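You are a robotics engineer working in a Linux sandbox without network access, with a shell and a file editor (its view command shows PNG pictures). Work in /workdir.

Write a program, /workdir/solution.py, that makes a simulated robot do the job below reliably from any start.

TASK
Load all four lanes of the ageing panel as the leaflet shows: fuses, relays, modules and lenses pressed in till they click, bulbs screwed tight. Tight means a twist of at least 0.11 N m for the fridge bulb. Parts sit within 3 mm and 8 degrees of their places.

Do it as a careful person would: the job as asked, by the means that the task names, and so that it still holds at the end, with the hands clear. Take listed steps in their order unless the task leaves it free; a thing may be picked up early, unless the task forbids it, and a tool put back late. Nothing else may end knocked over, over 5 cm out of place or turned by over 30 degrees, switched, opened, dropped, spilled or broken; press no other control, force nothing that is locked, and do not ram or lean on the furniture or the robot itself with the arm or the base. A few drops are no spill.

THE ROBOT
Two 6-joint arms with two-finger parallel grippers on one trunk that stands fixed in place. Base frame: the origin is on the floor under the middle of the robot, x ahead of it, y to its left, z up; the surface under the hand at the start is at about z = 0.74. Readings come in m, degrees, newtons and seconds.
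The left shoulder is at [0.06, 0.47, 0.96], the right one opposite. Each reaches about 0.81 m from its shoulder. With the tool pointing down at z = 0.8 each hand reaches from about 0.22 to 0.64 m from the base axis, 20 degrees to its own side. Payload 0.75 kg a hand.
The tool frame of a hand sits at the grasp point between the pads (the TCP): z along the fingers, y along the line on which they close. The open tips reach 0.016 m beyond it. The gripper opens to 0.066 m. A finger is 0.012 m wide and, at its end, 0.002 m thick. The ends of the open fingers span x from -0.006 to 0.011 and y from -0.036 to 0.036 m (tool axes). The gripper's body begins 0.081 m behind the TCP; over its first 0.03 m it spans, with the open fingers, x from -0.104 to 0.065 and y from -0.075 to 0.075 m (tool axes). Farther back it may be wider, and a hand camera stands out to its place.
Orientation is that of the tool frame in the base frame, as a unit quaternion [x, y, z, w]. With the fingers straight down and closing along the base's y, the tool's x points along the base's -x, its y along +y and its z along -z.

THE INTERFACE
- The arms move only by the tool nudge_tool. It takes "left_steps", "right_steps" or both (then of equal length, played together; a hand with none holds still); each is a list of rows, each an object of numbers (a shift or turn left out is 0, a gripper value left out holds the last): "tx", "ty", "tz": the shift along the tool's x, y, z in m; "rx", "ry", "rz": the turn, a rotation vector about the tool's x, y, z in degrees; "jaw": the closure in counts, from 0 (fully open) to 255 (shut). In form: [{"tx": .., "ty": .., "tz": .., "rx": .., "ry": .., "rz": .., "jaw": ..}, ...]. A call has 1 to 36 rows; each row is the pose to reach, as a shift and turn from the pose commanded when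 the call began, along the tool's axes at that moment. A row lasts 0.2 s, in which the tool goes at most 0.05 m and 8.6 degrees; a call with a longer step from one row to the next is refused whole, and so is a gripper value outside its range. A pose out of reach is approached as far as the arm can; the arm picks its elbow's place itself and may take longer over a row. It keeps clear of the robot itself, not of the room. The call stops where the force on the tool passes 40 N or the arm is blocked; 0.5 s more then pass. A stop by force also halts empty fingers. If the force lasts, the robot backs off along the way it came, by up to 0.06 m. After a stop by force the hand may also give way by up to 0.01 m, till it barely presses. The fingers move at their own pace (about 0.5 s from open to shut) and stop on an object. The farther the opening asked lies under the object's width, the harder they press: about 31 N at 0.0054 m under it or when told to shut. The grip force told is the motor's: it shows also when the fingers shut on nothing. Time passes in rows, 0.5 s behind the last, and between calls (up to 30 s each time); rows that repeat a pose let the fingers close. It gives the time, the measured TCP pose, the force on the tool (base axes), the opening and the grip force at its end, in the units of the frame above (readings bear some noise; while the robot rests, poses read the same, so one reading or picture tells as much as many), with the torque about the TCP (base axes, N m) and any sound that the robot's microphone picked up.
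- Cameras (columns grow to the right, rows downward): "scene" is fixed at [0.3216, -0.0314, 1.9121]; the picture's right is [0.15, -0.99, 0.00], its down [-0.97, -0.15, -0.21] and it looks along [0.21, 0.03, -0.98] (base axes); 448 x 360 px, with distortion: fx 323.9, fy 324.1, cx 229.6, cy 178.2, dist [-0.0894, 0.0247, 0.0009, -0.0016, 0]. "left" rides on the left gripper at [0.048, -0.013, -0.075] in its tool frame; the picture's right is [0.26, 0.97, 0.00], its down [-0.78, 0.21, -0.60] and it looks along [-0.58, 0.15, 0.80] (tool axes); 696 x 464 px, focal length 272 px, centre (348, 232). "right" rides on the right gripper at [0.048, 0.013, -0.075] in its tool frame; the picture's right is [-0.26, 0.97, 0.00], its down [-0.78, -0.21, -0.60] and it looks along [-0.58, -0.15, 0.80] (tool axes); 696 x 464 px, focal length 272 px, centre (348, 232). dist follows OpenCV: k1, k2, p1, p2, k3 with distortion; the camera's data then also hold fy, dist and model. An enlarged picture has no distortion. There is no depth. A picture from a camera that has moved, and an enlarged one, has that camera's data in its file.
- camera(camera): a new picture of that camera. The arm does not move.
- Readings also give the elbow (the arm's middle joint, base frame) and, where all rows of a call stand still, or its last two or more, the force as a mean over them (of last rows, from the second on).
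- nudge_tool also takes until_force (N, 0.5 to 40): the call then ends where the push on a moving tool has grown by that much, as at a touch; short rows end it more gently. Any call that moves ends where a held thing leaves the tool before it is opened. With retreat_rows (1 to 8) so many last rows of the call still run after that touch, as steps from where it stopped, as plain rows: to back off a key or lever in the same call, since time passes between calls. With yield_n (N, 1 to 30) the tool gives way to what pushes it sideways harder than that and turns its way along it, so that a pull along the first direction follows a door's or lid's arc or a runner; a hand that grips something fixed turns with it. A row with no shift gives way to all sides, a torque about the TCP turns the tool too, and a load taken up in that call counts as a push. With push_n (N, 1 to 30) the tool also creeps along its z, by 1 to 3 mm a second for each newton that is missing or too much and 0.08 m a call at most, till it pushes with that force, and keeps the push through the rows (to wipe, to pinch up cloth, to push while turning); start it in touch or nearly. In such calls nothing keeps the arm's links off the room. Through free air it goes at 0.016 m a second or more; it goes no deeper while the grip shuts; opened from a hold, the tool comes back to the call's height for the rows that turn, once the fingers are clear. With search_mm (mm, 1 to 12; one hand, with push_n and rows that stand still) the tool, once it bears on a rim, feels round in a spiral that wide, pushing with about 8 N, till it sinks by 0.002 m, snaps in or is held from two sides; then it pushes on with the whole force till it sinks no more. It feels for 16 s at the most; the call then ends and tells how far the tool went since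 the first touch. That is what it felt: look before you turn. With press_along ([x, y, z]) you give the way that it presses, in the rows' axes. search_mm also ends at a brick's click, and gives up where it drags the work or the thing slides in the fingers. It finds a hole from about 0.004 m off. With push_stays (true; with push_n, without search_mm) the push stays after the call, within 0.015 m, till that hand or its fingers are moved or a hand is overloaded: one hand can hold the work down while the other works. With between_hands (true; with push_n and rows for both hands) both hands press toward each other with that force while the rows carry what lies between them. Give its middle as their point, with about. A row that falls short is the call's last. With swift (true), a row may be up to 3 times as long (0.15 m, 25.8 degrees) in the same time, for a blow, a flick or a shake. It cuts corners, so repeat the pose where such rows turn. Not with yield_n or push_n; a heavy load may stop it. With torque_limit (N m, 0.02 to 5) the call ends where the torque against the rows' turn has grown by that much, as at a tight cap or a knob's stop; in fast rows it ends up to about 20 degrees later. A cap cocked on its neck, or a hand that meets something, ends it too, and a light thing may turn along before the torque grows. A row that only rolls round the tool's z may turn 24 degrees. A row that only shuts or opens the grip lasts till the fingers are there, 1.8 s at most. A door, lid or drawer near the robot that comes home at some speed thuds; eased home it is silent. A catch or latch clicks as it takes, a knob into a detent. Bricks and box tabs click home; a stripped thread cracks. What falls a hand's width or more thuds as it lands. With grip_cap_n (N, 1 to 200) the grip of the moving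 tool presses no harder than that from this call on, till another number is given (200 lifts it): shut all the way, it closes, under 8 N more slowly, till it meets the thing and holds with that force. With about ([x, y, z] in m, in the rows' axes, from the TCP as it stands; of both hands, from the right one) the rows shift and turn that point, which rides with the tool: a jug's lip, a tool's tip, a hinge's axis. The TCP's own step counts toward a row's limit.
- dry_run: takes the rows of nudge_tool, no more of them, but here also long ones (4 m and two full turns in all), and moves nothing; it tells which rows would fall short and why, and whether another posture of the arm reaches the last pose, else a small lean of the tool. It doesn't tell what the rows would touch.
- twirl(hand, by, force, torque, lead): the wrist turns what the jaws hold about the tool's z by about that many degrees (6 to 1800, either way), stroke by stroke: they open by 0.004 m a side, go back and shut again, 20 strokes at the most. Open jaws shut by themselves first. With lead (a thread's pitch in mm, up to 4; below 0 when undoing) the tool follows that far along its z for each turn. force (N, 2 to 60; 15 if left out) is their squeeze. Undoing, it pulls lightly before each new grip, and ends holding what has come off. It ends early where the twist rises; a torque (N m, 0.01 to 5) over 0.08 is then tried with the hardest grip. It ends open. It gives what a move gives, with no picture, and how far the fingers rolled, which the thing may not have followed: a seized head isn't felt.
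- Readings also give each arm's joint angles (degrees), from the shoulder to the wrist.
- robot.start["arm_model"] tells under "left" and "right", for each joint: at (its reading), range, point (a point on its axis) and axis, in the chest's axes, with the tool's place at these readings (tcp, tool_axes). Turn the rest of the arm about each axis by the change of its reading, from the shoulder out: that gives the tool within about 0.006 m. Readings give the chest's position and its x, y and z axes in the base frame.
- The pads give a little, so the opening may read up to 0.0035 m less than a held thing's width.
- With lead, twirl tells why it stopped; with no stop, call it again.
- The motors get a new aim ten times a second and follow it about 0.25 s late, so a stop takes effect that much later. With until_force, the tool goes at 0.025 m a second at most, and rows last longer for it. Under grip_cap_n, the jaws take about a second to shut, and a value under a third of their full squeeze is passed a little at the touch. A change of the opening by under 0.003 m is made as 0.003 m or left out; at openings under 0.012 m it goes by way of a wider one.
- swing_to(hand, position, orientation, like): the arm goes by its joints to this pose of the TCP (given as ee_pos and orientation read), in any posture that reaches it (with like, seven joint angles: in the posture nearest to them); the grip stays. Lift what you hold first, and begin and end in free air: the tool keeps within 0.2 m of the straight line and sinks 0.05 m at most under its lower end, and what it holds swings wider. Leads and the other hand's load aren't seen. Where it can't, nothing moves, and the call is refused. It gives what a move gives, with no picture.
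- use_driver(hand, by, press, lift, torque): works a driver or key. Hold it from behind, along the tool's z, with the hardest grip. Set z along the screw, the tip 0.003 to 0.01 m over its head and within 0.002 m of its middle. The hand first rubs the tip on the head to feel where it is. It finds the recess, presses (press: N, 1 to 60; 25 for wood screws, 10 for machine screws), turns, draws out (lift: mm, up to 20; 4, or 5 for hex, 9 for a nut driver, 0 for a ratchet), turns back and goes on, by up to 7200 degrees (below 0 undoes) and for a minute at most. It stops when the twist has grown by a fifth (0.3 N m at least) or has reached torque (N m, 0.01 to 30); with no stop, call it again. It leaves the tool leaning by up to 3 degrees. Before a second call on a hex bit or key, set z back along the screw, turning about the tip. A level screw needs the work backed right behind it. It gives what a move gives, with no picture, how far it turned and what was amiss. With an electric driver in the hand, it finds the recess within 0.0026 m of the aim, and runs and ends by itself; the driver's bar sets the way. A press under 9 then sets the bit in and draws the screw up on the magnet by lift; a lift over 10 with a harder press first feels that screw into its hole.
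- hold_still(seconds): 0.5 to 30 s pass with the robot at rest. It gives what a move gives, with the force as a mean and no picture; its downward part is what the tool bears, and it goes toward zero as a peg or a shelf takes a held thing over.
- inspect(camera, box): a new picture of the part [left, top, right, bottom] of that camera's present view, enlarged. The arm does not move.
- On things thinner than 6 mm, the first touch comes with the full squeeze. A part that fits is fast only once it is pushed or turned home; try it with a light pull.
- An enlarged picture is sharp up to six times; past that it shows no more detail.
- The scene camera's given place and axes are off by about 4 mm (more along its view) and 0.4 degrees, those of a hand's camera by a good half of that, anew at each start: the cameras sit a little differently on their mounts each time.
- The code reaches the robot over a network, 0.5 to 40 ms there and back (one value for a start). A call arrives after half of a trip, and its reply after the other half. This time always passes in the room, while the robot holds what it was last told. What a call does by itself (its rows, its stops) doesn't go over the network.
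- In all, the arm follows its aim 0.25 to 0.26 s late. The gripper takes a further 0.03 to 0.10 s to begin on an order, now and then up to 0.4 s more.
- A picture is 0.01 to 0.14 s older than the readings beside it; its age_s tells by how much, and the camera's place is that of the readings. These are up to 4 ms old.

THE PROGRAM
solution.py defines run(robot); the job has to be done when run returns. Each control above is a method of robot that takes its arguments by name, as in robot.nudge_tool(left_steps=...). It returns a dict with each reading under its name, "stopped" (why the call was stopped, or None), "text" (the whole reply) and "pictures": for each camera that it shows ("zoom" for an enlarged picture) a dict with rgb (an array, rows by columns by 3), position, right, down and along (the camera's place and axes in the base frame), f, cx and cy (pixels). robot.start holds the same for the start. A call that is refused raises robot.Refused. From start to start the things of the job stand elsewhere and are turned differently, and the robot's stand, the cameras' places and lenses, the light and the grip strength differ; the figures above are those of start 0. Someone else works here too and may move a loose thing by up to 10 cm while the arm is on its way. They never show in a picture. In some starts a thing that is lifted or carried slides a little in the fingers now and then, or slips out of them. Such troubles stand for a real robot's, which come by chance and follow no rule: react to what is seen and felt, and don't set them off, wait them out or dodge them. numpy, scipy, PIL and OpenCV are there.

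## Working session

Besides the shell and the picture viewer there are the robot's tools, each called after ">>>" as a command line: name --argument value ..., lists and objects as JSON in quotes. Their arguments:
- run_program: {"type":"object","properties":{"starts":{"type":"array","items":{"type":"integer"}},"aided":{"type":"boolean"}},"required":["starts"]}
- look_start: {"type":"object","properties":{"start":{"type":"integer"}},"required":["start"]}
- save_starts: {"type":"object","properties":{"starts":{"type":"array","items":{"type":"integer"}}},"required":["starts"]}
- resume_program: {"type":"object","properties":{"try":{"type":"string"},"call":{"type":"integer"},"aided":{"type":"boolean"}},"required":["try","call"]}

Start 0 reads:
time: 0.0
left_ee_pos: [0.3142, 0.1622, 1.0554]
left_orientation: [0.001, 1.0, 0.006, -0.004]
left_force: [0.3, 0.1, -0.7]
left_moment: [-0.02, 0.0, 0.01]
left_grip_width: 0.0661
left_grip_force: 0.0
left_joint angles: [50.5, 8.3, 0.0, 80.4, 0.0, 92.2, 50.3]
left_elbow: [0.125, 0.391, 1.2479]
right_ee_pos: [0.2702, -0.1004, 1.0713]
right_orientation: [-0.004, 1.0, -0.005, -0.005]
right_force: [-0.6, 0.2, -0.7]
right_moment: [0.0, -0.01, 0.0]
right_grip_width: 0.0661
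right_grip_force: 0.1
right_joint angles: [60.3, 14.0, 0.0, 69.4, 0.3, 97.4, 59.9]
right_elbow: [0.125, -0.357, 1.2369]
chest position: [-0.0, 0.0, 0.9599]
chest axes: [[1.0, 0.0, 0.0], [0.0, 1.0, 0.0], [0.0, 0.0, 1.0]]
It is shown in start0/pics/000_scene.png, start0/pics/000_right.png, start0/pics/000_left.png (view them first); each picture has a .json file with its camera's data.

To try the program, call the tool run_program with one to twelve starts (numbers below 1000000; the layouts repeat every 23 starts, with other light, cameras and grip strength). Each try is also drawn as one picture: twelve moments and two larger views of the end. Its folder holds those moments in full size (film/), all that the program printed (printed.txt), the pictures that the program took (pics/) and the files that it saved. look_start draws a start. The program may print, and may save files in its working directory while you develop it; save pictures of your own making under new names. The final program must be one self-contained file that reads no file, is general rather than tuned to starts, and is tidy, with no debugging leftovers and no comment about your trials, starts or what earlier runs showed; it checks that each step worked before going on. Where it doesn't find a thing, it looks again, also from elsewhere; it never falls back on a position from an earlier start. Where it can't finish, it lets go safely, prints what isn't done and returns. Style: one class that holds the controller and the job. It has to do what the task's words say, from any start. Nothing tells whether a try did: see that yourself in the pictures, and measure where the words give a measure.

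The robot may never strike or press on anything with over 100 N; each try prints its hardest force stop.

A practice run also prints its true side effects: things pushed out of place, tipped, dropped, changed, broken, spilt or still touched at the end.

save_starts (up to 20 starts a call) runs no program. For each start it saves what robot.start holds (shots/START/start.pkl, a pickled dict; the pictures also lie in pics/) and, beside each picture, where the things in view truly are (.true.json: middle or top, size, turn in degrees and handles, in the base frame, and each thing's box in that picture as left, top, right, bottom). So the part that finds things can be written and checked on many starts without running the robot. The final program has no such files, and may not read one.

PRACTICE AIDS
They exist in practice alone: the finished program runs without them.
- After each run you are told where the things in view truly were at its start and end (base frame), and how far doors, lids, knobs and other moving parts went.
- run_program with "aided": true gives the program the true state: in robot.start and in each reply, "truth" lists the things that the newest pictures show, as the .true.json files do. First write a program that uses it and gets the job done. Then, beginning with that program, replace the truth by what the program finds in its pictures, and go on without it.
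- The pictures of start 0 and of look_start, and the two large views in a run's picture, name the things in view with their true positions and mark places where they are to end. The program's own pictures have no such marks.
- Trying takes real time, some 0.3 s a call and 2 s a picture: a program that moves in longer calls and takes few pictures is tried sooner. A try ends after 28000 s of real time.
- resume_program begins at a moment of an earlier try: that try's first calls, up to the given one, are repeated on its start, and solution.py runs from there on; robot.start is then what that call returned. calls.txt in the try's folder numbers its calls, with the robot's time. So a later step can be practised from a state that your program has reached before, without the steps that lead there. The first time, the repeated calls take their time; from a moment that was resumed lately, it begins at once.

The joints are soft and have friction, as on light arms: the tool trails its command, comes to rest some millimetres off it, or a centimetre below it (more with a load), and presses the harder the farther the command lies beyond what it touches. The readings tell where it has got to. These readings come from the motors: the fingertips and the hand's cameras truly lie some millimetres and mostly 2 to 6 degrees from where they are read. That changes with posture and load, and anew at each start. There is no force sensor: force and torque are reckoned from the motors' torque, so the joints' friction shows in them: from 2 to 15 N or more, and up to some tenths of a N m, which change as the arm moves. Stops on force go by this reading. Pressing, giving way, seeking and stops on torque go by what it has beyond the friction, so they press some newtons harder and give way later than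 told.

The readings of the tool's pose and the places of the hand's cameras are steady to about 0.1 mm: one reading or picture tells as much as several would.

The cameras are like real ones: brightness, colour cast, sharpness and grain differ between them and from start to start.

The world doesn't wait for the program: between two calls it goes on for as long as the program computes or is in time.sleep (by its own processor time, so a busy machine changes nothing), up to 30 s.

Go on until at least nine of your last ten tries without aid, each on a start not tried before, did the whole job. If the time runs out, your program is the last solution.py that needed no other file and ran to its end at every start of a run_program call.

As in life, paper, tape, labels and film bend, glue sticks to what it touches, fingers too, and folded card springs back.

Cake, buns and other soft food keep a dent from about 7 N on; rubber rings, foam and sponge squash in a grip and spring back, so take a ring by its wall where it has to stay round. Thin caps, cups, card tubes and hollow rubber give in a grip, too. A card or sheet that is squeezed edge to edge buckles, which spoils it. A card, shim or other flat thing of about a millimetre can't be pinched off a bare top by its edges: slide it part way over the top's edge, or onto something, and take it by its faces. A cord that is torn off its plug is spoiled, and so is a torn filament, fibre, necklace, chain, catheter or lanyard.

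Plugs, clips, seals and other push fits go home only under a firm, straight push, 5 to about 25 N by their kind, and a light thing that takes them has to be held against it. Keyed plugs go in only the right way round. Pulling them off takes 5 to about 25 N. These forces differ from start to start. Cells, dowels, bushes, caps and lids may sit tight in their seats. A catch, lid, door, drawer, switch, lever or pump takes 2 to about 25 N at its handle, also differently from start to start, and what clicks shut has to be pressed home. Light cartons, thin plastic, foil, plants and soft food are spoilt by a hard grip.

```bash
cd /workdir; ls -laR . | head -50; cat start0/pics/*.json; nproc; free -g; python3 -c "import sys, numpy, scipy, cv2; print(sys.version, numpy.__version__, scipy.__version__, cv2.__version__)"
```

```text
.:
total 16
drwxr-xr-x  4 agent agent 4096 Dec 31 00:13 .
drwxr-xr-x 22 root  root  4096 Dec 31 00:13 ..
drwxr-xr-x  2 agent agent 4096 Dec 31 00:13 pics
drwxr-xr-x  3 agent agent 4096 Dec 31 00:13 start0

./pics:
total 8
drwxr-xr-x 2 agent agent 4096 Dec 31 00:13 .
drwxr-xr-x 4 agent agent 4096 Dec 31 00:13 ..

./start0:
total 12
drwxr-xr-x 3 agent agent 4096 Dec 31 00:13 .
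drwxr-xr-x 4 agent agent 4096 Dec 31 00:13 ..
drwxr-xr-x 2 agent agent 4096 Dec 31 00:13 pics

./start0/pics:
total 1108
drwxr-xr-x 2 agent agent   4096 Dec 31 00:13 .
drwxr-xr-x 3 agent agent   4096 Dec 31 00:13 ..
-rw-r--r-- 1 agent agent    196 Jan  1  1970 000_left.json
-rw-r--r-- 1 agent agent 451887 Jan  1  1970 000_left.png
-rw-r--r-- 1 agent agent    201 Jan  1  1970 000_right.json
-rw-r--r-- 1 agent agent 393983 Jan  1  1970 000_right.png
-rw-r--r-- 1 agent agent    277 Jan  1  1970 000_scene.json
-rw-r--r-- 1 agent agent 261421 Jan  1  1970 000_scene.png
{"position": [0.2662, 0.1486, 1.1307], "right": [-0.2544, 0.967, 0.015], "down": [0.7815, 0.1964, 0.5922], "along": [0.5697, 0.1624, -0.8057], "f": 272.3, "cx": 348.0, "cy": 232.0, "age_s": 0.033}{"position": [0.2228, -0.0863, 1.1469], "right": [0.2488, 0.9684, -0.0124], "down": [0.7836, -0.1938, 0.5902], "along": [0.5692, -0.1565, -0.8072], "f": 272.3, "cx": 348.0, "cy": 232.0, "age_s": 0.027}{"position": [0.3216, -0.0314, 1.9121], "right": [0.1538, -0.9881, 0.0], "down": [-0.9657, -0.1503, -0.212], "along": [0.2094, 0.0326, -0.9773], "f": 323.9, "cx": 229.6, "cy": 178.2, "fy": 324.1, "dist": [-0.0894, 0.0247, 0.0009, -0.0016, 0], "model": "radial", "age_s": 0.073}2
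               total        used        free      shared  buff/cache   available
Mem:               3           0           3           0           0           3
Swap:              0           0           0
3.13.15 (main, Aug  5 2026, 12:25:43) [GCC 15.3.0] 2.3.5 1.16.1 4.12.0
```

View /workdir/start0/pics/000_scene.png

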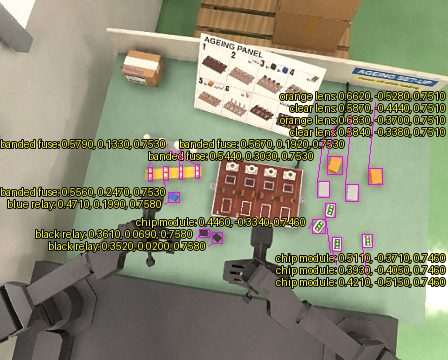

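View /workdir/start0/pics/000_right.png

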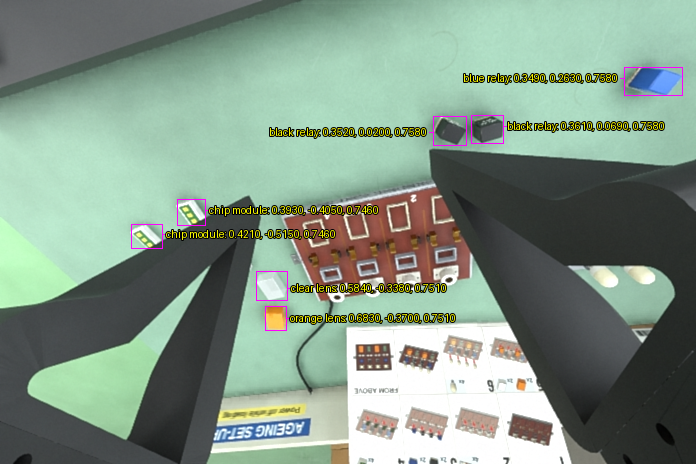

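View /workdir/start0/pics/000_left.png

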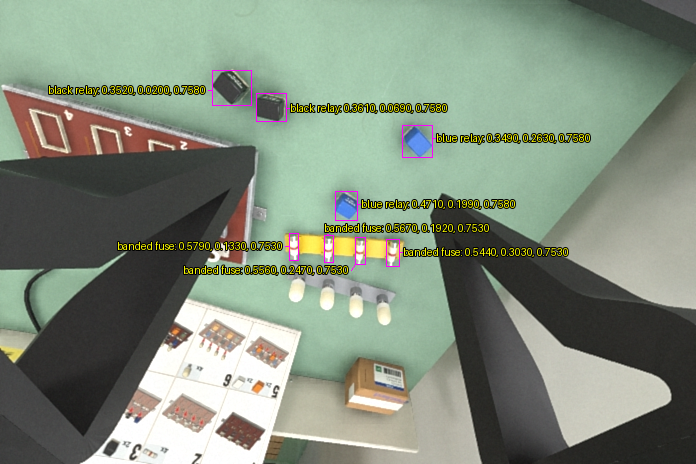

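>>> save_starts --starts '[0,1,2,3,4,5,6,7,8,9,10,11,12,13,14,15,16,17,18,19]'

```text
shots/0: start.pkl, pics/000_scene.true.json, pics/000_right.true.json, pics/000_left.true.json
shots/1: start.pkl, pics/000_scene.true.json, pics/000_right.true.json, pics/000_left.true.json
shots/2: start.pkl, pics/000_scene.true.json, pics/000_right.true.json, pics/000_left.true.json
shots/3: start.pkl, pics/000_scene.true.json, pics/000_right.true.json, pics/000_left.true.json
shots/4: start.pkl, pics/000_scene.true.json, pics/000_right.true.json, pics/000_left.true.json
shots/5: start.pkl, pics/000_scene.true.json, pics/000_right.true.json, pics/000_left.true.json
shots/6: start.pkl, pics/000_scene.true.json, pics/000_right.true.json, pics/000_left.true.json
shots/7: start.pkl, pics/000_scene.true.json, pics/000_right.true.json, pics/000_left.true.json
shots/8: start.pkl, pics/000_scene.true.json, pics/000_right.true.json, pics/000_left.true.json
shots/9: start.pkl, pics/000_scene.true.json, pics/000_right.true.json, pics/000_left.true.json
shots/10: start.pkl, pics/000_scene.true.json, pics/000_right.true.json, pics/000_left.true.json
shots/11: start.pkl, pics/000_scene.true.json, pics/000_right.true.json, pics/000_left.true.json
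shots/12: start.pkl, pics/000_scene.true.json, pics/000_right.true.json, pics/000_left.true.json
shots/13: start.pkl, pics/000_scene.true.json, pics/000_right.true.json, pics/000_left.true.json
shots/14: start.pkl, pics/000_scene.true.json, pics/000_right.true.json, pics/000_left.true.json
shots/15: start.pkl, pics/000_scene.true.json, pics/000_right.true.json, pics/000_left.true.json
shots/16: start.pkl, pics/000_scene.true.json, pics/000_right.true.json, pics/000_left.true.json
shots/17: start.pkl, pics/000_scene.true.json, pics/000_right.true.json, pics/000_left.true.json
shots/18: start.pkl, pics/000_scene.true.json, pics/000_right.true.json, pics/000_left.true.json
shots/19: start.pkl, pics/000_scene.true.json, pics/000_right.true.json, pics/000_left.true.json
```

>>> look_start --start 1

```text
time: 0.0
left_ee_pos: [0.3799, 0.1714, 0.995]
left_orientation: [0.001, 1.0, 0.005, -0.006]
left_force: [0.2, 0.3, -0.3]
left_moment: [0.0, 0.04, 0.01]
left_grip_width: 0.0661
left_grip_force: 0.0
left_joint angles: [43.0, 16.6, 0.0, 80.2, 0.1, 84.1, 42.8]
left_elbow: [0.164, 0.3729, 1.23]
right_ee_pos: [0.326, -0.1343, 1.0037]
right_orientation: [-0.002, 1.0, -0.006, -0.004]
right_force: [0.0, -0.1, 0.8]
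right_moment: [0.02, 0.0, -0.01]
right_grip_width: 0.0661
right_grip_force: 0.1
right_joint angles: [51.6, 14.5, 0.0, 81.6, 0.0, 84.7, 51.4]
right_elbow: [0.142, -0.366, 1.2358]
chest position: [0.0001, 0.0, 0.9599]
chest axes: [[1.0, 0.0, 0.0], [0.0, 1.0, 0.0], [0.0, 0.0, 1.0]]
pictures: runs/002_start1/pics/000_scene.png, runs/002_start1/pics/000_right.png, runs/002_start1/pics/000_left.png
```

>>> save_starts --starts '[20,21,22,23,24,25,26,27,28,29,30,31,32,33,34,35,36,37,38,39]'

```text
shots/20: start.pkl, pics/000_scene.true.json, pics/000_right.true.json, pics/000_left.true.json
shots/21: start.pkl, pics/000_scene.true.json, pics/000_right.true.json, pics/000_left.true.json
shots/22: start.pkl, pics/000_scene.true.json, pics/000_right.true.json, pics/000_left.true.json
shots/23: start.pkl, pics/000_scene.true.json, pics/000_right.true.json, pics/000_left.true.json
shots/24: start.pkl, pics/000_scene.true.json, pics/000_right.true.json, pics/000_left.true.json
shots/25: start.pkl, pics/000_scene.true.json, pics/000_right.true.json, pics/000_left.true.json
shots/26: start.pkl, pics/000_scene.true.json, pics/000_right.true.json, pics/000_left.true.json
shots/27: start.pkl, pics/000_scene.true.json, pics/000_right.true.json, pics/000_left.true.json
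shots/28: start.pkl, pics/000_scene.true.json, pics/000_right.true.json, pics/000_left.true.json
shots/29: start.pkl, pics/000_scene.true.json, pics/000_right.true.json, pics/000_left.true.json
shots/30: start.pkl, pics/000_scene.true.json, pics/000_right.true.json, pics/000_left.true.json
shots/31: start.pkl, pics/000_scene.true.json, pics/000_right.true.json, pics/000_left.true.json
shots/32: start.pkl, pics/000_scene.true.json, pics/000_right.true.json, pics/000_left.true.json
shots/33: start.pkl, pics/000_scene.true.json, pics/000_right.true.json, pics/000_left.true.json
shots/34: start.pkl, pics/000_scene.true.json, pics/000_right.true.json, pics/000_left.true.json
shots/35: start.pkl, pics/000_scene.true.json, pics/000_right.true.json, pics/000_left.true.json
shots/36: start.pkl, pics/000_scene.true.json, pics/000_right.true.json, pics/000_left.true.json
shots/37: start.pkl, pics/000_scene.true.json, pics/000_right.true.json, pics/000_left.true.json
shots/38: start.pkl, pics/000_scene.true.json, pics/000_right.true.json, pics/000_left.true.json
shots/39: start.pkl, pics/000_scene.true.json, pics/000_right.true.json, pics/000_left.true.json
```

```bash
cd /workdir; ls -R shots/0 runs; python3 -m json.tool shots/0/pics/000_scene.true.json | tr -d ' \n' | sed 's/},{/},\n{/g'; echo; python3 -c "
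import pickle
s=pickle.load(open('shots/0/start.pkl','rb'))
for k,v in s.items():
    if k=='pictures':
        for c,p in v.items(): print(c,{a:(b if a!='rgb' else b.shape) for a,b in p.items()})
    else: print(k,repr(v))
"
```

```text
runs:
002_start1

runs/002_start1:
pics

runs/002_start1/pics:
000_left.json
000_left.png
000_right.json
000_right.png
000_scene.json
000_scene.png

shots/0:
pics
start.pkl

shots/0/pics:
000_left.json
000_left.png
000_left.true.json
000_right.json
000_right.png
000_right.true.json
000_scene.json
000_scene.png
000_scene.true.json
{"time_s":0.0,"things":[{"name":"bandedfuse","centre":[0.544,0.303,0.753],"size":[0.051,0.014,0.014],"yaw":12.0,"tilt":9,"foot_top_z":[0.745,0.761],"box":[148,167,152,181]},
{"name":"bandedfuse","centre":[0.556,0.247,0.753],"size":[0.051,0.014,0.014],"yaw":12.0,"tilt":9,"foot_top_z":[0.745,0.761],"box":[163,166,168,180]},
{"name":"bandedfuse","centre":[0.567,0.192,0.753],"size":[0.051,0.014,0.014],"yaw":12.0,"tilt":9,"foot_top_z":[0.745,0.761],"box":[179,165,182,179]},
{"name":"bandedfuse","centre":[0.579,0.133,0.753],"size":[0.051,0.014,0.014],"yaw":12.0,"tilt":9,"foot_top_z":[0.745,0.761],"box":[195,164,199,178]},
{"name":"bluerelay","centre":[0.349,0.263,0.758],"size":[0.028,0.022,0.036],"yaw":-117.0,"tilt":0,"foot_top_z":[0.74,0.776]},
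{"name":"blackrelay","centre":[0.361,0.069,0.758],"size":[0.028,0.022,0.036],"yaw":-86.0,"tilt":0,"foot_top_z":[0.74,0.776],"box":[199,229,209,237]},
{"name":"blackrelay","centre":[0.352,0.02,0.758],"size":[0.028,0.022,0.036],"yaw":-123.0,"tilt":0,"foot_top_z":[0.74,0.776],"box":[212,232,222,243]},
{"name":"bluerelay","centre":[0.471,0.199,0.758],"size":[0.028,0.022,0.036],"yaw":-109.0,"tilt":0,"foot_top_z":[0.74,0.776],"box":[168,192,179,202]},
{"name":"chipmodule","centre":[0.446,-0.334,0.746],"size":[0.026,0.044,0.013],"yaw":-121.0,"tilt":0,"foot_top_z":[0.74,0.753],"box":[312,219,325,233]},
{"name":"chipmodule","centre":[0.511,-0.371,0.746],"size":[0.026,0.044,0.013],"yaw":-100.0,"tilt":0,"foot_top_z":[0.74,0.753],"box":[325,203,335,217]},
{"name":"chipmodule","centre":[0.393,-0.405,0.746],"size":[0.026,0.044,0.013],"yaw":-88.0,"tilt":0,"foot_top_z":[0.74,0.753],"box":[332,237,341,251]},
{"name":"chipmodule","centre":[0.421,-0.515,0.746],"size":[0.026,0.044,0.013],"yaw":-80.0,"tilt":0,"foot_top_z":[0.74,0.753],"box":[362,234,372,247]},
{"name":"clearlens","centre":[0.584,-0.338,0.751],"size":[0.036,0.054,0.023],"yaw":-86.0,"tilt":0,"foot_top_z":[0.74,0.763],"box":[317,181,329,197]},
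{"name":"orangelens","centre":[0.683,-0.37,0.751],"size":[0.036,0.054,0.023],"yaw":-106.0,"tilt":0,"foot_top_z":[0.74,0.763],"box":[327,156,342,174]},
{"name":"clearlens","centre":[0.587,-0.444,0.751],"size":[0.036,0.054,0.023],"yaw":-91.0,"tilt":0,"foot_top_z":[0.74,0.763],"box":[345,184,358,201]},
{"name":"orangelens","centre":[0.662,-0.528,0.751],"size":[0.036,0.054,0.023],"yaw":-76.0,"tilt":0,"foot_top_z":[0.74,0.763],"box":[368,168,382,184]}]}
stopped None
text 'time: 0.0\nleft_ee_pos: [0.3142, 0.1622, 1.0554]\nleft_orientation: [0.001, 1.0, 0.006, -0.004]\nleft_force: [0.3, 0.1, -0.7]\nleft_moment: [-0.02, 0.0, 0.01]\nleft_grip_width: 0.0661\nleft_grip_force: 0.0\nleft_joint angles: [50.5, 8.3, 0.0, 80.4, 0.0, 92.2, 50.3]\nleft_elbow: [0.125, 0.391, 1.2479]\nright_ee_pos: [0.2702, -0.1004, 1.0713]\nright_orientation: [-0.004, 1.0, -0.005, -0.005]\nright_force: [-0.6, 0.2, -0.7]\nright_moment: [0.0, -0.01, 0.0]\nright_grip_width: 0.0661\nright_grip_force: 0.1\nright_joint angles: [60.3, 14.0, 0.0, 69.4, 0.3, 97.4, 59.9]\nright_elbow: [0.125, -0.357, 1.2369]\nchest position: [-0.0, 0.0, 0.9599]\nchest axes: [[1.0, 0.0, 0.0], [0.0, 1.0, 0.0], [0.0, 0.0, 1.0]]'
time 0.0
left_ee_pos [0.3142, 0.1622, 1.0554]
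left_orientation [0.001, 1.0, 0.006, -0.004]
left_force [0.3, 0.1, -0.7]
left_moment [-0.02, 0.0, 0.01]
left_grip_width 0.0661
left_grip_force 0.0
left_joint angles [50.5, 8.3, 0.0, 80.4, 0.0, 92.2, 50.3]
left_elbow [0.125, 0.391, 1.2479]
right_ee_pos [0.2702, -0.1004, 1.0713]
right_orientation [-0.004, 1.0, -0.005, -0.005]
right_force [-0.6, 0.2, -0.7]
right_moment [0.0, -0.01, 0.0]
right_grip_width 0.0661
right_grip_force 0.1
right_joint angles [60.3, 14.0, 0.0, 69.4, 0.3, 97.4, 59.9]
right_elbow [0.125, -0.357, 1.2369]
chest position [-0.0, 0.0, 0.9599]
chest axes [[1.0, 0.0, 0.0], [0.0, 1.0, 0.0], [0.0, 0.0, 1.0]]
scene {'position': array([ 0.3216, -0.0314,  1.9121]), 'right': array([ 0.1538, -0.9881,  0.    ]), 'down': array([-0.9657, -0.1503, -0.212 ]), 'along': array([ 0.2094,  0.0326, -0.9773]), 'f': 323.9, 'cx': 229.6, 'cy': 178.2, 'fy': 324.1, 'dist': array([-0.0894,  0.0247,  0.0009, -0.0016,  0.    ]), 'model': 'radial', 'age_s': 0.073, 'rgb': (360, 448, 3)}
right {'position': array([ 0.2228, -0.0863,  1.1469]), 'right': array([ 0.2488,  0.9684, -0.0124]), 'down': array([ 0.7836, -0.1938,  0.5902]), 'along': array([ 0.5692, -0.1565, -0.8072]), 'f': 272.3, 'cx': 348.0, 'cy': 232.0, 'age_s': 0.027, 'rgb': (464, 696, 3)}
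left {'position': array([0.2662, 0.1486, 1.1307]), 'right': array([-0.2544,  0.967 ,  0.015 ]), 'down': array([0.7815, 0.1964, 0.5922]), 'along': array([ 0.5697,  0.1624, -0.8057]), 'f': 272.3, 'cx': 348.0, 'cy': 232.0, 'age_s': 0.033, 'rgb': (464, 696, 3)}
arm_model {'left': {'at': [50.46, 8.33, 0.0, 80.36, -0.05, 92.2, 50.3], 'range': [[-175.0, 175.0], [-104.0, 70.0], [0.0, 0.0], [2.0, 178.0], [-175.0, 175.0], [-105.0, 126.0], [-175.0, 175.0]], 'point': [[0.06, 0.47, -0.048], [0.06, 0.47, 0.0], [0.06, 0.47, 0.0], [0.1252, 0.391, 0.2882], [0.2525, 0.2368, 0.2928], [0.3161, 0.1597, 0.2951], [0.3151, 0.161, 0.1904]], 'axis': [[0.0, 0.0, -1.0], [0.7712, 0.6366, 0.0], [0.0, 0.0, 0.0], [0.7712, 0.6366, 0.0], [-0.6364, 0.771, -0.0229], [0.7712, 0.6366, 0.0008], [0.0093, -0.0125, 0.9999]], 'slides': [False, False, False, False, False, False, False], 'tcp': [0.3143, 0.1622, 0.0954], 'tool_axes': [[-1.0, 0.002, 0.0085], [0.0021, 0.9999, 0.0124], [-0.0085, 0.0125, -0.9999]]}, 'right': {'at': [60.27, 14.0, 0.0, 69.4, 0.26, 97.45, 59.86], 'range': [[-175.0, 175.0], [-104.0, 70.0], [0.0, 0.0], [2.0, 178.0], [-175.0, 175.0], [-105.0, 126.0], [-175.0, 175.0]], 'point': [[0.06, -0.47, -0.0481], [0.06, -0.47, 0.0], [0.06, -0.47, 0.0], [0.1247, -0.3568, 0.2767], [0.2232, -0.1843, 0.2997], [0.2725, -0.098, 0.3112], [0.2713, -0.0991, 0.2064]], 'axis': [[0.0, 0.0, 1.0], [-0.8683, 0.496, 0.0], [0.0, 0.0, 0.0], [-0.8683, 0.496, 0.0], [0.4927, 0.8626, 0.1149], [-0.8686, 0.4955, 0.0046], [-0.0113, -0.0106, -0.9999]], 'slides': [False, False, False, False, False, False, False], 'tcp': [0.2703, -0.1001, 0.1114], 'tool_axes': [[-0.9999, -0.0067, 0.0106], [-0.0068, 0.9999, -0.0105], [-0.0105, -0.0106, -0.9999]]}}
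```

View /workdir/runs/002_start1/pics/000_scene.png

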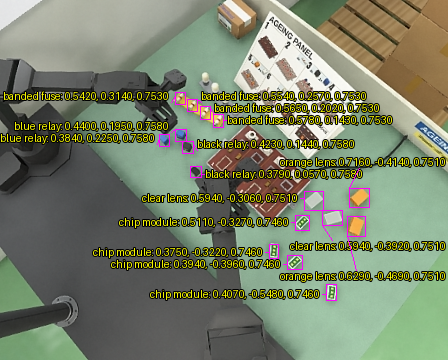

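```bash
cd /workdir; mkdir -p dev v; cat > dev/mont.py <<'E'
import sys, cv2, numpy as np
def mont(ims, cols, out=None, scale=1.0, labels=None):
    h=max(i.shape[0] for i in ims); w=max(i.shape[1] for i in ims)
    rows=(len(ims)+cols-1)//cols
    M=np.zeros((rows*h,cols*w,3),np.uint8)
    for k,i in enumerate(ims):
        i=i.copy()
        if i.ndim==2: i=cv2.cvtColor(i,cv2.COLOR_GRAY2BGR)
        if labels: cv2.putText(i,str(labels[k]),(4,16),cv2.FONT_HERSHEY_SIMPLEX,0.5,(0,0,255),1)
        M[k//cols*h:k//cols*h+i.shape[0],k%cols*w:k%cols*w+i.shape[1]]=i
    if scale!=1: M=cv2.resize(M,None,fx=scale,fy=scale,interpolation=cv2.INTER_AREA if scale<1 else cv2.INTER_CUBIC)
    if out: cv2.imwrite(out,M)
    return M
if __name__=='__main__':
    out=sys.argv[1]; cols=int(sys.argv[2]); sc=float(sys.argv[3])
    mont([cv2.imread(f) for f in sys.argv[4:]],cols,out,sc,[f.split('/')[-1][:-4] for f in sys.argv[4:]])
E
python3 -c "
import sys; sys.path.insert(0,'dev')
from mont import *
mont([cv2.imread(f'shots/{i}/pics/000_scene.png') for i in range(12)],4,'v/a.png',1,list(range(12)))
mont([cv2.imread(f'shots/{i}/pics/000_scene.png') for i in range(12,24)],4,'v/b.png',1,list(range(12,24)))
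"
cat > solution.py <<'E'
import numpy as np
def run(robot):
    print(dir(robot))
    r=robot.inspect(camera='scene', box=[190,30,330,140]); print(r['text']); print({k:v for k,v in r['pictures']['zoom'].items() if k!='rgb'}, r['pictures']['zoom']['rgb'].shape)
    r=robot.inspect(camera='scene', box=[195,30,265,90])
    r=robot.inspect(camera='scene', box=[255,45,325,105])
    r=robot.inspect(camera='scene', box=[190,70,260,130])
    r=robot.inspect(camera='scene', box=[250,80,320,140])
    r=robot.inspect(camera='scene', box=[205,150,315,235])
    r=robot.inspect(camera='scene', box=[130,125,220,200])
    r=robot.inspect(camera='right', box=[345,320,465,400]); print({k:v for k,v in r['pictures']['zoom'].items() if k!='rgb'}, r['pictures']['zoom']['rgb'].shape)
    r=robot.inspect(camera='right', box=[280,180,480,310])
    r=robot.inspect(camera='left', box=[270,220,420,330])
    print(robot.start.get('truth'))
E
```

```text
(no output)
```

>>> run_program --starts '[0]' --aided true

```text
start 0: the program ran to its end; ended at 0 s after 10 calls; force stops 0; side effects: none; picture: runs/004_start0/film.png
truly, at the start (base frame, m): banded fuse middle [0.544, 0.303, 0.753], turned 12.0 degrees; banded fuse middle [0.556, 0.247, 0.753], turned 12.0 degrees; banded fuse middle [0.567, 0.192, 0.753], turned 12.0 degrees; banded fuse middle [0.579, 0.133, 0.753], turned 12.0 degrees; blue relay middle [0.349, 0.263, 0.758], turned -117.0 degrees; black relay middle [0.361, 0.069, 0.758], turned -86.0 degrees; black relay middle [0.352, 0.02, 0.758], turned -123.0 degrees; blue relay middle [0.471, 0.199, 0.758], turned -109.0 degrees; chip module middle [0.446, -0.334, 0.746], turned -121.0 degrees; chip module middle [0.511, -0.371, 0.746], turned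 -100.0 degrees; chip module middle [0.393, -0.405, 0.746], turned -88.0 degrees; chip module middle [0.421, -0.515, 0.746], turned -80.0 degrees; clear lens middle [0.584, -0.338, 0.751], turned -86.0 degrees; orange lens middle [0.683, -0.37, 0.751], turned -106.0 degrees; clear lens middle [0.587, -0.444, 0.751], turned -91.0 degrees; orange lens middle [0.662, -0.528, 0.751], turned -76.0 degrees
truly, at the end (base frame, m): banded fuse middle [0.544, 0.303, 0.753], turned 12.0 degrees; banded fuse middle [0.556, 0.247, 0.753], turned 12.0 degrees; banded fuse middle [0.567, 0.192, 0.753], turned 12.0 degrees; banded fuse middle [0.579, 0.133, 0.753], turned 12.0 degrees; blue relay middle [0.349, 0.263, 0.758], turned -117.0 degrees; black relay middle [0.361, 0.069, 0.758], turned -86.0 degrees; black relay middle [0.352, 0.02, 0.758], turned -123.0 degrees; blue relay middle [0.471, 0.199, 0.758], turned -109.0 degrees; chip module middle [0.446, -0.334, 0.746], turned -121.0 degrees; chip module middle [0.511, -0.371, 0.746], turned -100.0 degrees; chip module middle [0.393, -0.405, 0.746], turned -88.0 degrees; chip module middle [0.421, -0.515, 0.746], turned -80.0 degrees; clear lens middle [0.584, -0.338, 0.751], turned -86.0 degrees; orange lens middle [0.683, -0.37, 0.751], turned -106.0 degrees; clear lens middle [0.587, -0.444, 0.751], turned -91.0 degrees; orange lens middle [0.662, -0.528, 0.751], turned -76.0 degrees
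'right': array([ 0.2488,  0.9684, -0.0124]), 'down': array([ 0.7837, -0.1938,  0.5901]), 'along': array([ 0.5691, -0.1565, -0.8072]), 'f': 1579.4, 'cx': 17.4, 'cy': -510.4, 'age_s': 0.036} (464, 696, 3)
[{'name': 'banded fuse', 'centre': [0.544, 0.303, 0.753], 'size': [0.051, 0.014, 0.014], 'yaw': 12.0, 'tilt': 9, 'foot_top_z': [0.745, 0.761]}, {'name': 'banded fuse', 'centre': [0.556, 0.247, 0.753], 'size': [0.051, 0.014, 0.014], 'yaw': 12.0, 'tilt': 9, 'foot_top_z': [0.745, 0.761]}, {'name': 'banded fuse', 'centre': [0.567, 0.192, 0.753], 'size': [0.051, 0.014, 0.014], 'yaw': 12.0, 'tilt': 9, 'foot_top_z': [0.745, 0.761]}, {'name': 'banded fuse', 'centre': [0.579, 0.133, 0.753], 'size': [0.051, 0.014, 0.014], 'yaw': 12.0, 'tilt': 9, 'foot_top_z': [0.745, 0.761]}, {'name': 'blue relay', 'centre': [0.349, 0.263, 0.758], 'size': [0.028, 0.022, 0.036], 'yaw': -117.0, 'tilt': 0, 'foot_top_z': [0.74, 0.776]}, {'name': 'black relay', 'centre': [0.361, 0.069, 0.758], 'size': [0.028, 0.022, 0.036], 'yaw': -86.0, 'tilt': 0, 'foot_top_z': [0.74, 0.776]}, {'name': 'black relay', 'centre': [0.352, 0.02, 0.758], 'size': [0.028, 0.022, 0.036], 'yaw': -123.0, 'tilt': 0, 'foot_top_z': [0.74, 0.776]}, {'name': 'blue relay', 'centre': [0.471, 0.199, 0.758], 'size': [0.028, 0.022, 0.036], 'yaw': -109.0, 'tilt': 0, 'foot_top_z': [0.74, 0.776]}, {'name': 'chip module', 'centre': [0.446, -0.334, 0.746], 'size': [0.026, 0.044, 0.013], 'yaw': -121.0, 'tilt': 0, 'foot_top_z': [0.74, 0.753]}, {'name': 'chip module', 'centre': [0.511, -0.371, 0.746], 'size': [0.026, 0.044, 0.013], 'yaw': -100.0, 'tilt': 0, 'foot_top_z': [0.74, 0.753]}, {'name': 'chip module', 'centre': [0.393, -0.405, 0.746], 'size': [0.026, 0.044, 0.013], 'yaw': -88.0, 'tilt': 0, 'foot_top_z': [0.74, 0.753]}, {'name': 'chip module',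 'centre': [0.421, -0.515, 0.746], 'size': [0.026, 0.044, 0.013], 'yaw': -80.0, 'tilt': 0, 'foot_top_z': [0.74, 0.753]}, {'name': 'clear lens', 'centre': [0.584, -0.338, 0.751], 'size': [0.036, 0.054, 0.023], 'yaw': -86.0, 'tilt': 0, 'foot_top_z': [0.74, 0.763]}, {'name': 'orange lens', 'centre': [0.683, -0.37, 0.751], 'size': [0.036, 0.054, 0.023], 'yaw': -106.0, 'tilt': 0, 'foot_top_z': [0.74, 0.763]}, {'name': 'clear lens', 'centre': [0.587, -0.444, 0.751], 'size': [0.036, 0.054, 0.023], 'yaw': -91.0, 'tilt': 0, 'foot_top_z': [0.74, 0.763]}, {'name': 'orange lens', 'centre': [0.662, -0.528, 0.751], 'size': [0.036, 0.054, 0.023], 'yaw': -76.0, 'tilt': 0, 'foot_top_z': [0.74, 0.763]}]
```

View /workdir/v/a.png

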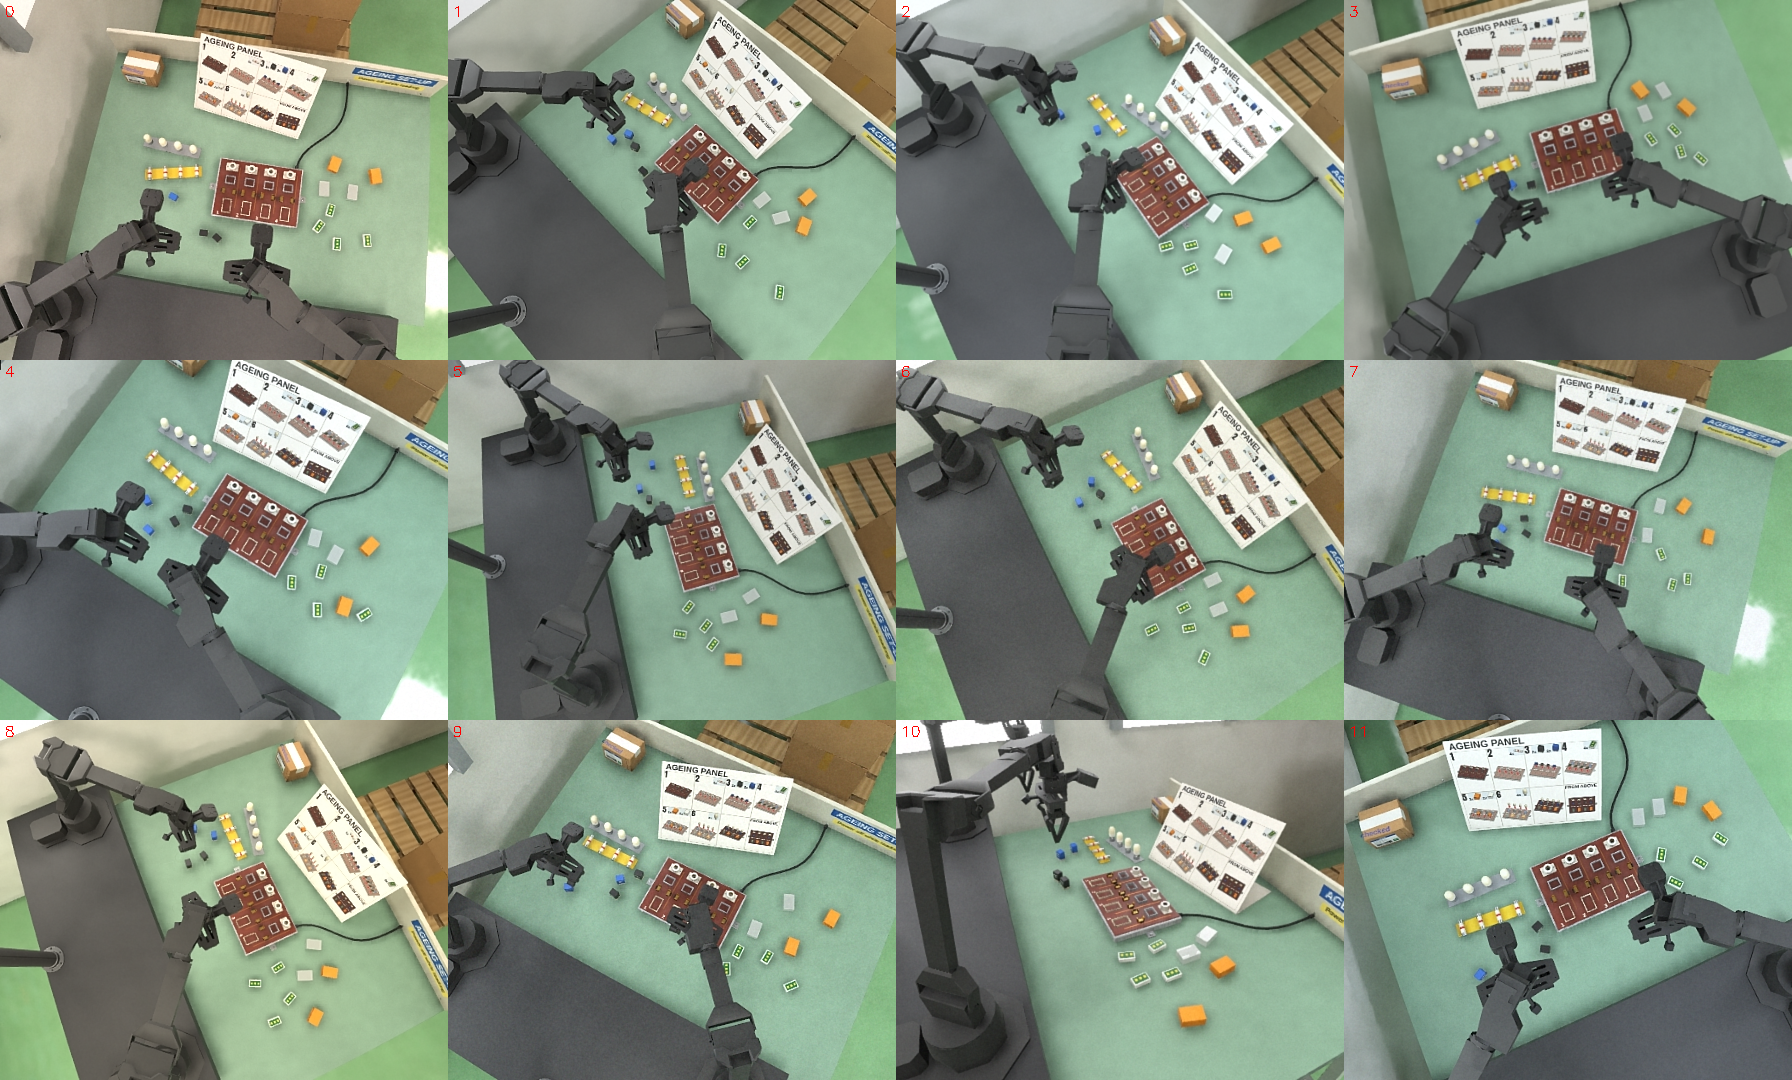

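View /workdir/v/b.png

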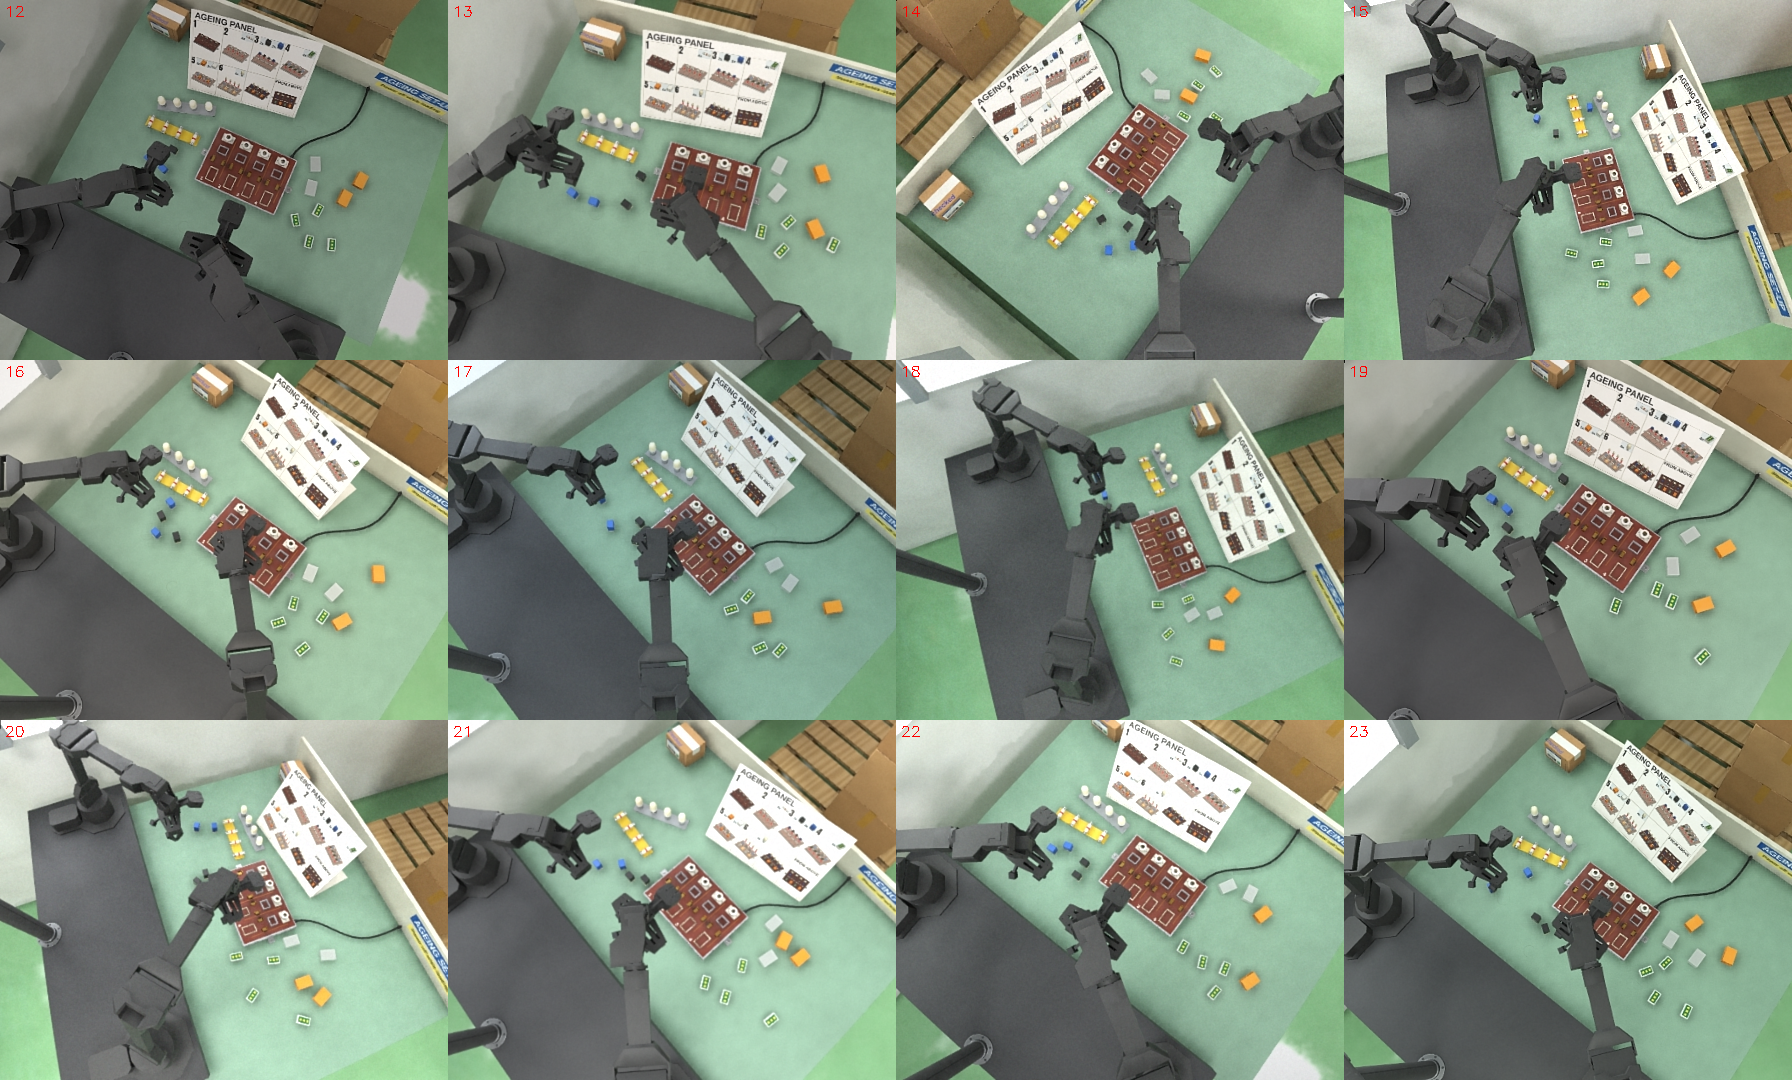

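```bash
cd /workdir; ls runs/004_start0 runs/004_start0/pics; cat runs/004_start0/printed.txt | cut -c1-900 | head -30; cat runs/004_start0/calls.txt; python3 dev/mont.py v/a.png 3 1 runs/004_start0/pics/00[1-7]*.png;  python3 dev/mont.py v/b.png 2 1 runs/004_start0/pics/00[89]*.png runs/004_start0/pics/010*.png
```

```text
runs/004_start0:
calls.txt
film
film.png
pics
printed.txt
solution.py

runs/004_start0/pics:
000_left.json
000_left.png
000_right.json
000_right.png
000_scene.json
000_scene.png
001_zoom.json
001_zoom.png
002_zoom.json
002_zoom.png
003_zoom.json
003_zoom.png
004_zoom.json
004_zoom.png
005_zoom.json
005_zoom.png
006_zoom.json
006_zoom.png
007_zoom.json
007_zoom.png
008_zoom.json
008_zoom.png
009_zoom.json
009_zoom.png
010_zoom.json
010_zoom.png
['Refused', '__class__', '__copy__', '__deepcopy__', '__delattr__', '__dict__', '__dir__', '__doc__', '__eq__', '__firstlineno__', '__format__', '__ge__', '__getattr__', '__getattribute__', '__getstate__', '__gt__', '__hash__', '__init__', '__init_subclass__', '__le__', '__lt__', '__module__', '__ne__', '__new__', '__reduce__', '__reduce_ex__', '__repr__', '__setattr__', '__sizeof__', '__static_attributes__', '__str__', '__subclasshook__', '__weakref__', '_answer', '_n', 'start']
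3.12 times; it has an f, cx and cy of its own
{'position': array([ 0.3216, -0.0314,  1.9121]), 'right': array([ 0.1538, -0.9881,  0.    ]), 'down': array([-0.9657, -0.1503, -0.212 ]), 'along': array([ 0.2094,  0.0326, -0.9773]), 'f': 1009.0, 'cx': 125.5, 'cy': 476.3, 'age_s': 0.056} (358, 448, 3)
{'position': array([ 0.2228, -0.0863,  1.1469]), 'right': array([ 0.2488,  0.9684, -0.0124]), 'down': array([ 0.7837, -0.1938,  0.5901]), 'along': array([ 0.5691, -0.1565, -0.8072]), 'f': 1579.4, 'cx': 17.4, 'cy': -510.4, 'age_s': 0.036} (464, 696, 3)
[{'name': 'banded fuse', 'centre': [0.544, 0.303, 0.753], 'size': [0.051, 0.014, 0.014], 'yaw': 12.0, 'tilt': 9, 'foot_top_z': [0.745, 0.761]}, {'name': 'banded fuse', 'centre': [0.556, 0.247, 0.753], 'size': [0.051, 0.014, 0.014], 'yaw': 12.0, 'tilt': 9, 'foot_top_z': [0.745, 0.761]}, {'name': 'banded fuse', 'centre': [0.567, 0.192, 0.753], 'size': [0.051, 0.014, 0.014], 'yaw': 12.0, 'tilt': 9, 'foot_top_z': [0.745, 0.761]}, {'name': 'banded fuse', 'centre': [0.579, 0.133, 0.753], 'size': [0.051, 0.014, 0.014], 'yaw': 12.0, 'tilt': 9, 'foot_top_z': [0.745, 0.761]}, {'name': 'blue relay', 'centre': [0.349, 0.263, 0.758], 'size': [0.028, 0.022, 0.036], 'yaw': -117.0, 'tilt': 0, 'foot_top_z': [0.74, 0.776]}, {'name': 'black relay', 'centre': [0.361, 0.069, 0.758], 'size': [0.028, 0.022, 0.036], 'yaw': -86.0, 'tilt': 0, 'foot_top_z': [0.74, 0.776]}, {'name': 'black relay', 'centre': [0.352,
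1 0.1 s inspect
2 0.1 s inspect
3 0.1 s inspect
4 0.1 s inspect
5 0.1 s inspect
6 0.2 s inspect
7 0.2 s inspect
8 0.2 s inspect
9 0.2 s inspect
10 0.3 s inspect
```

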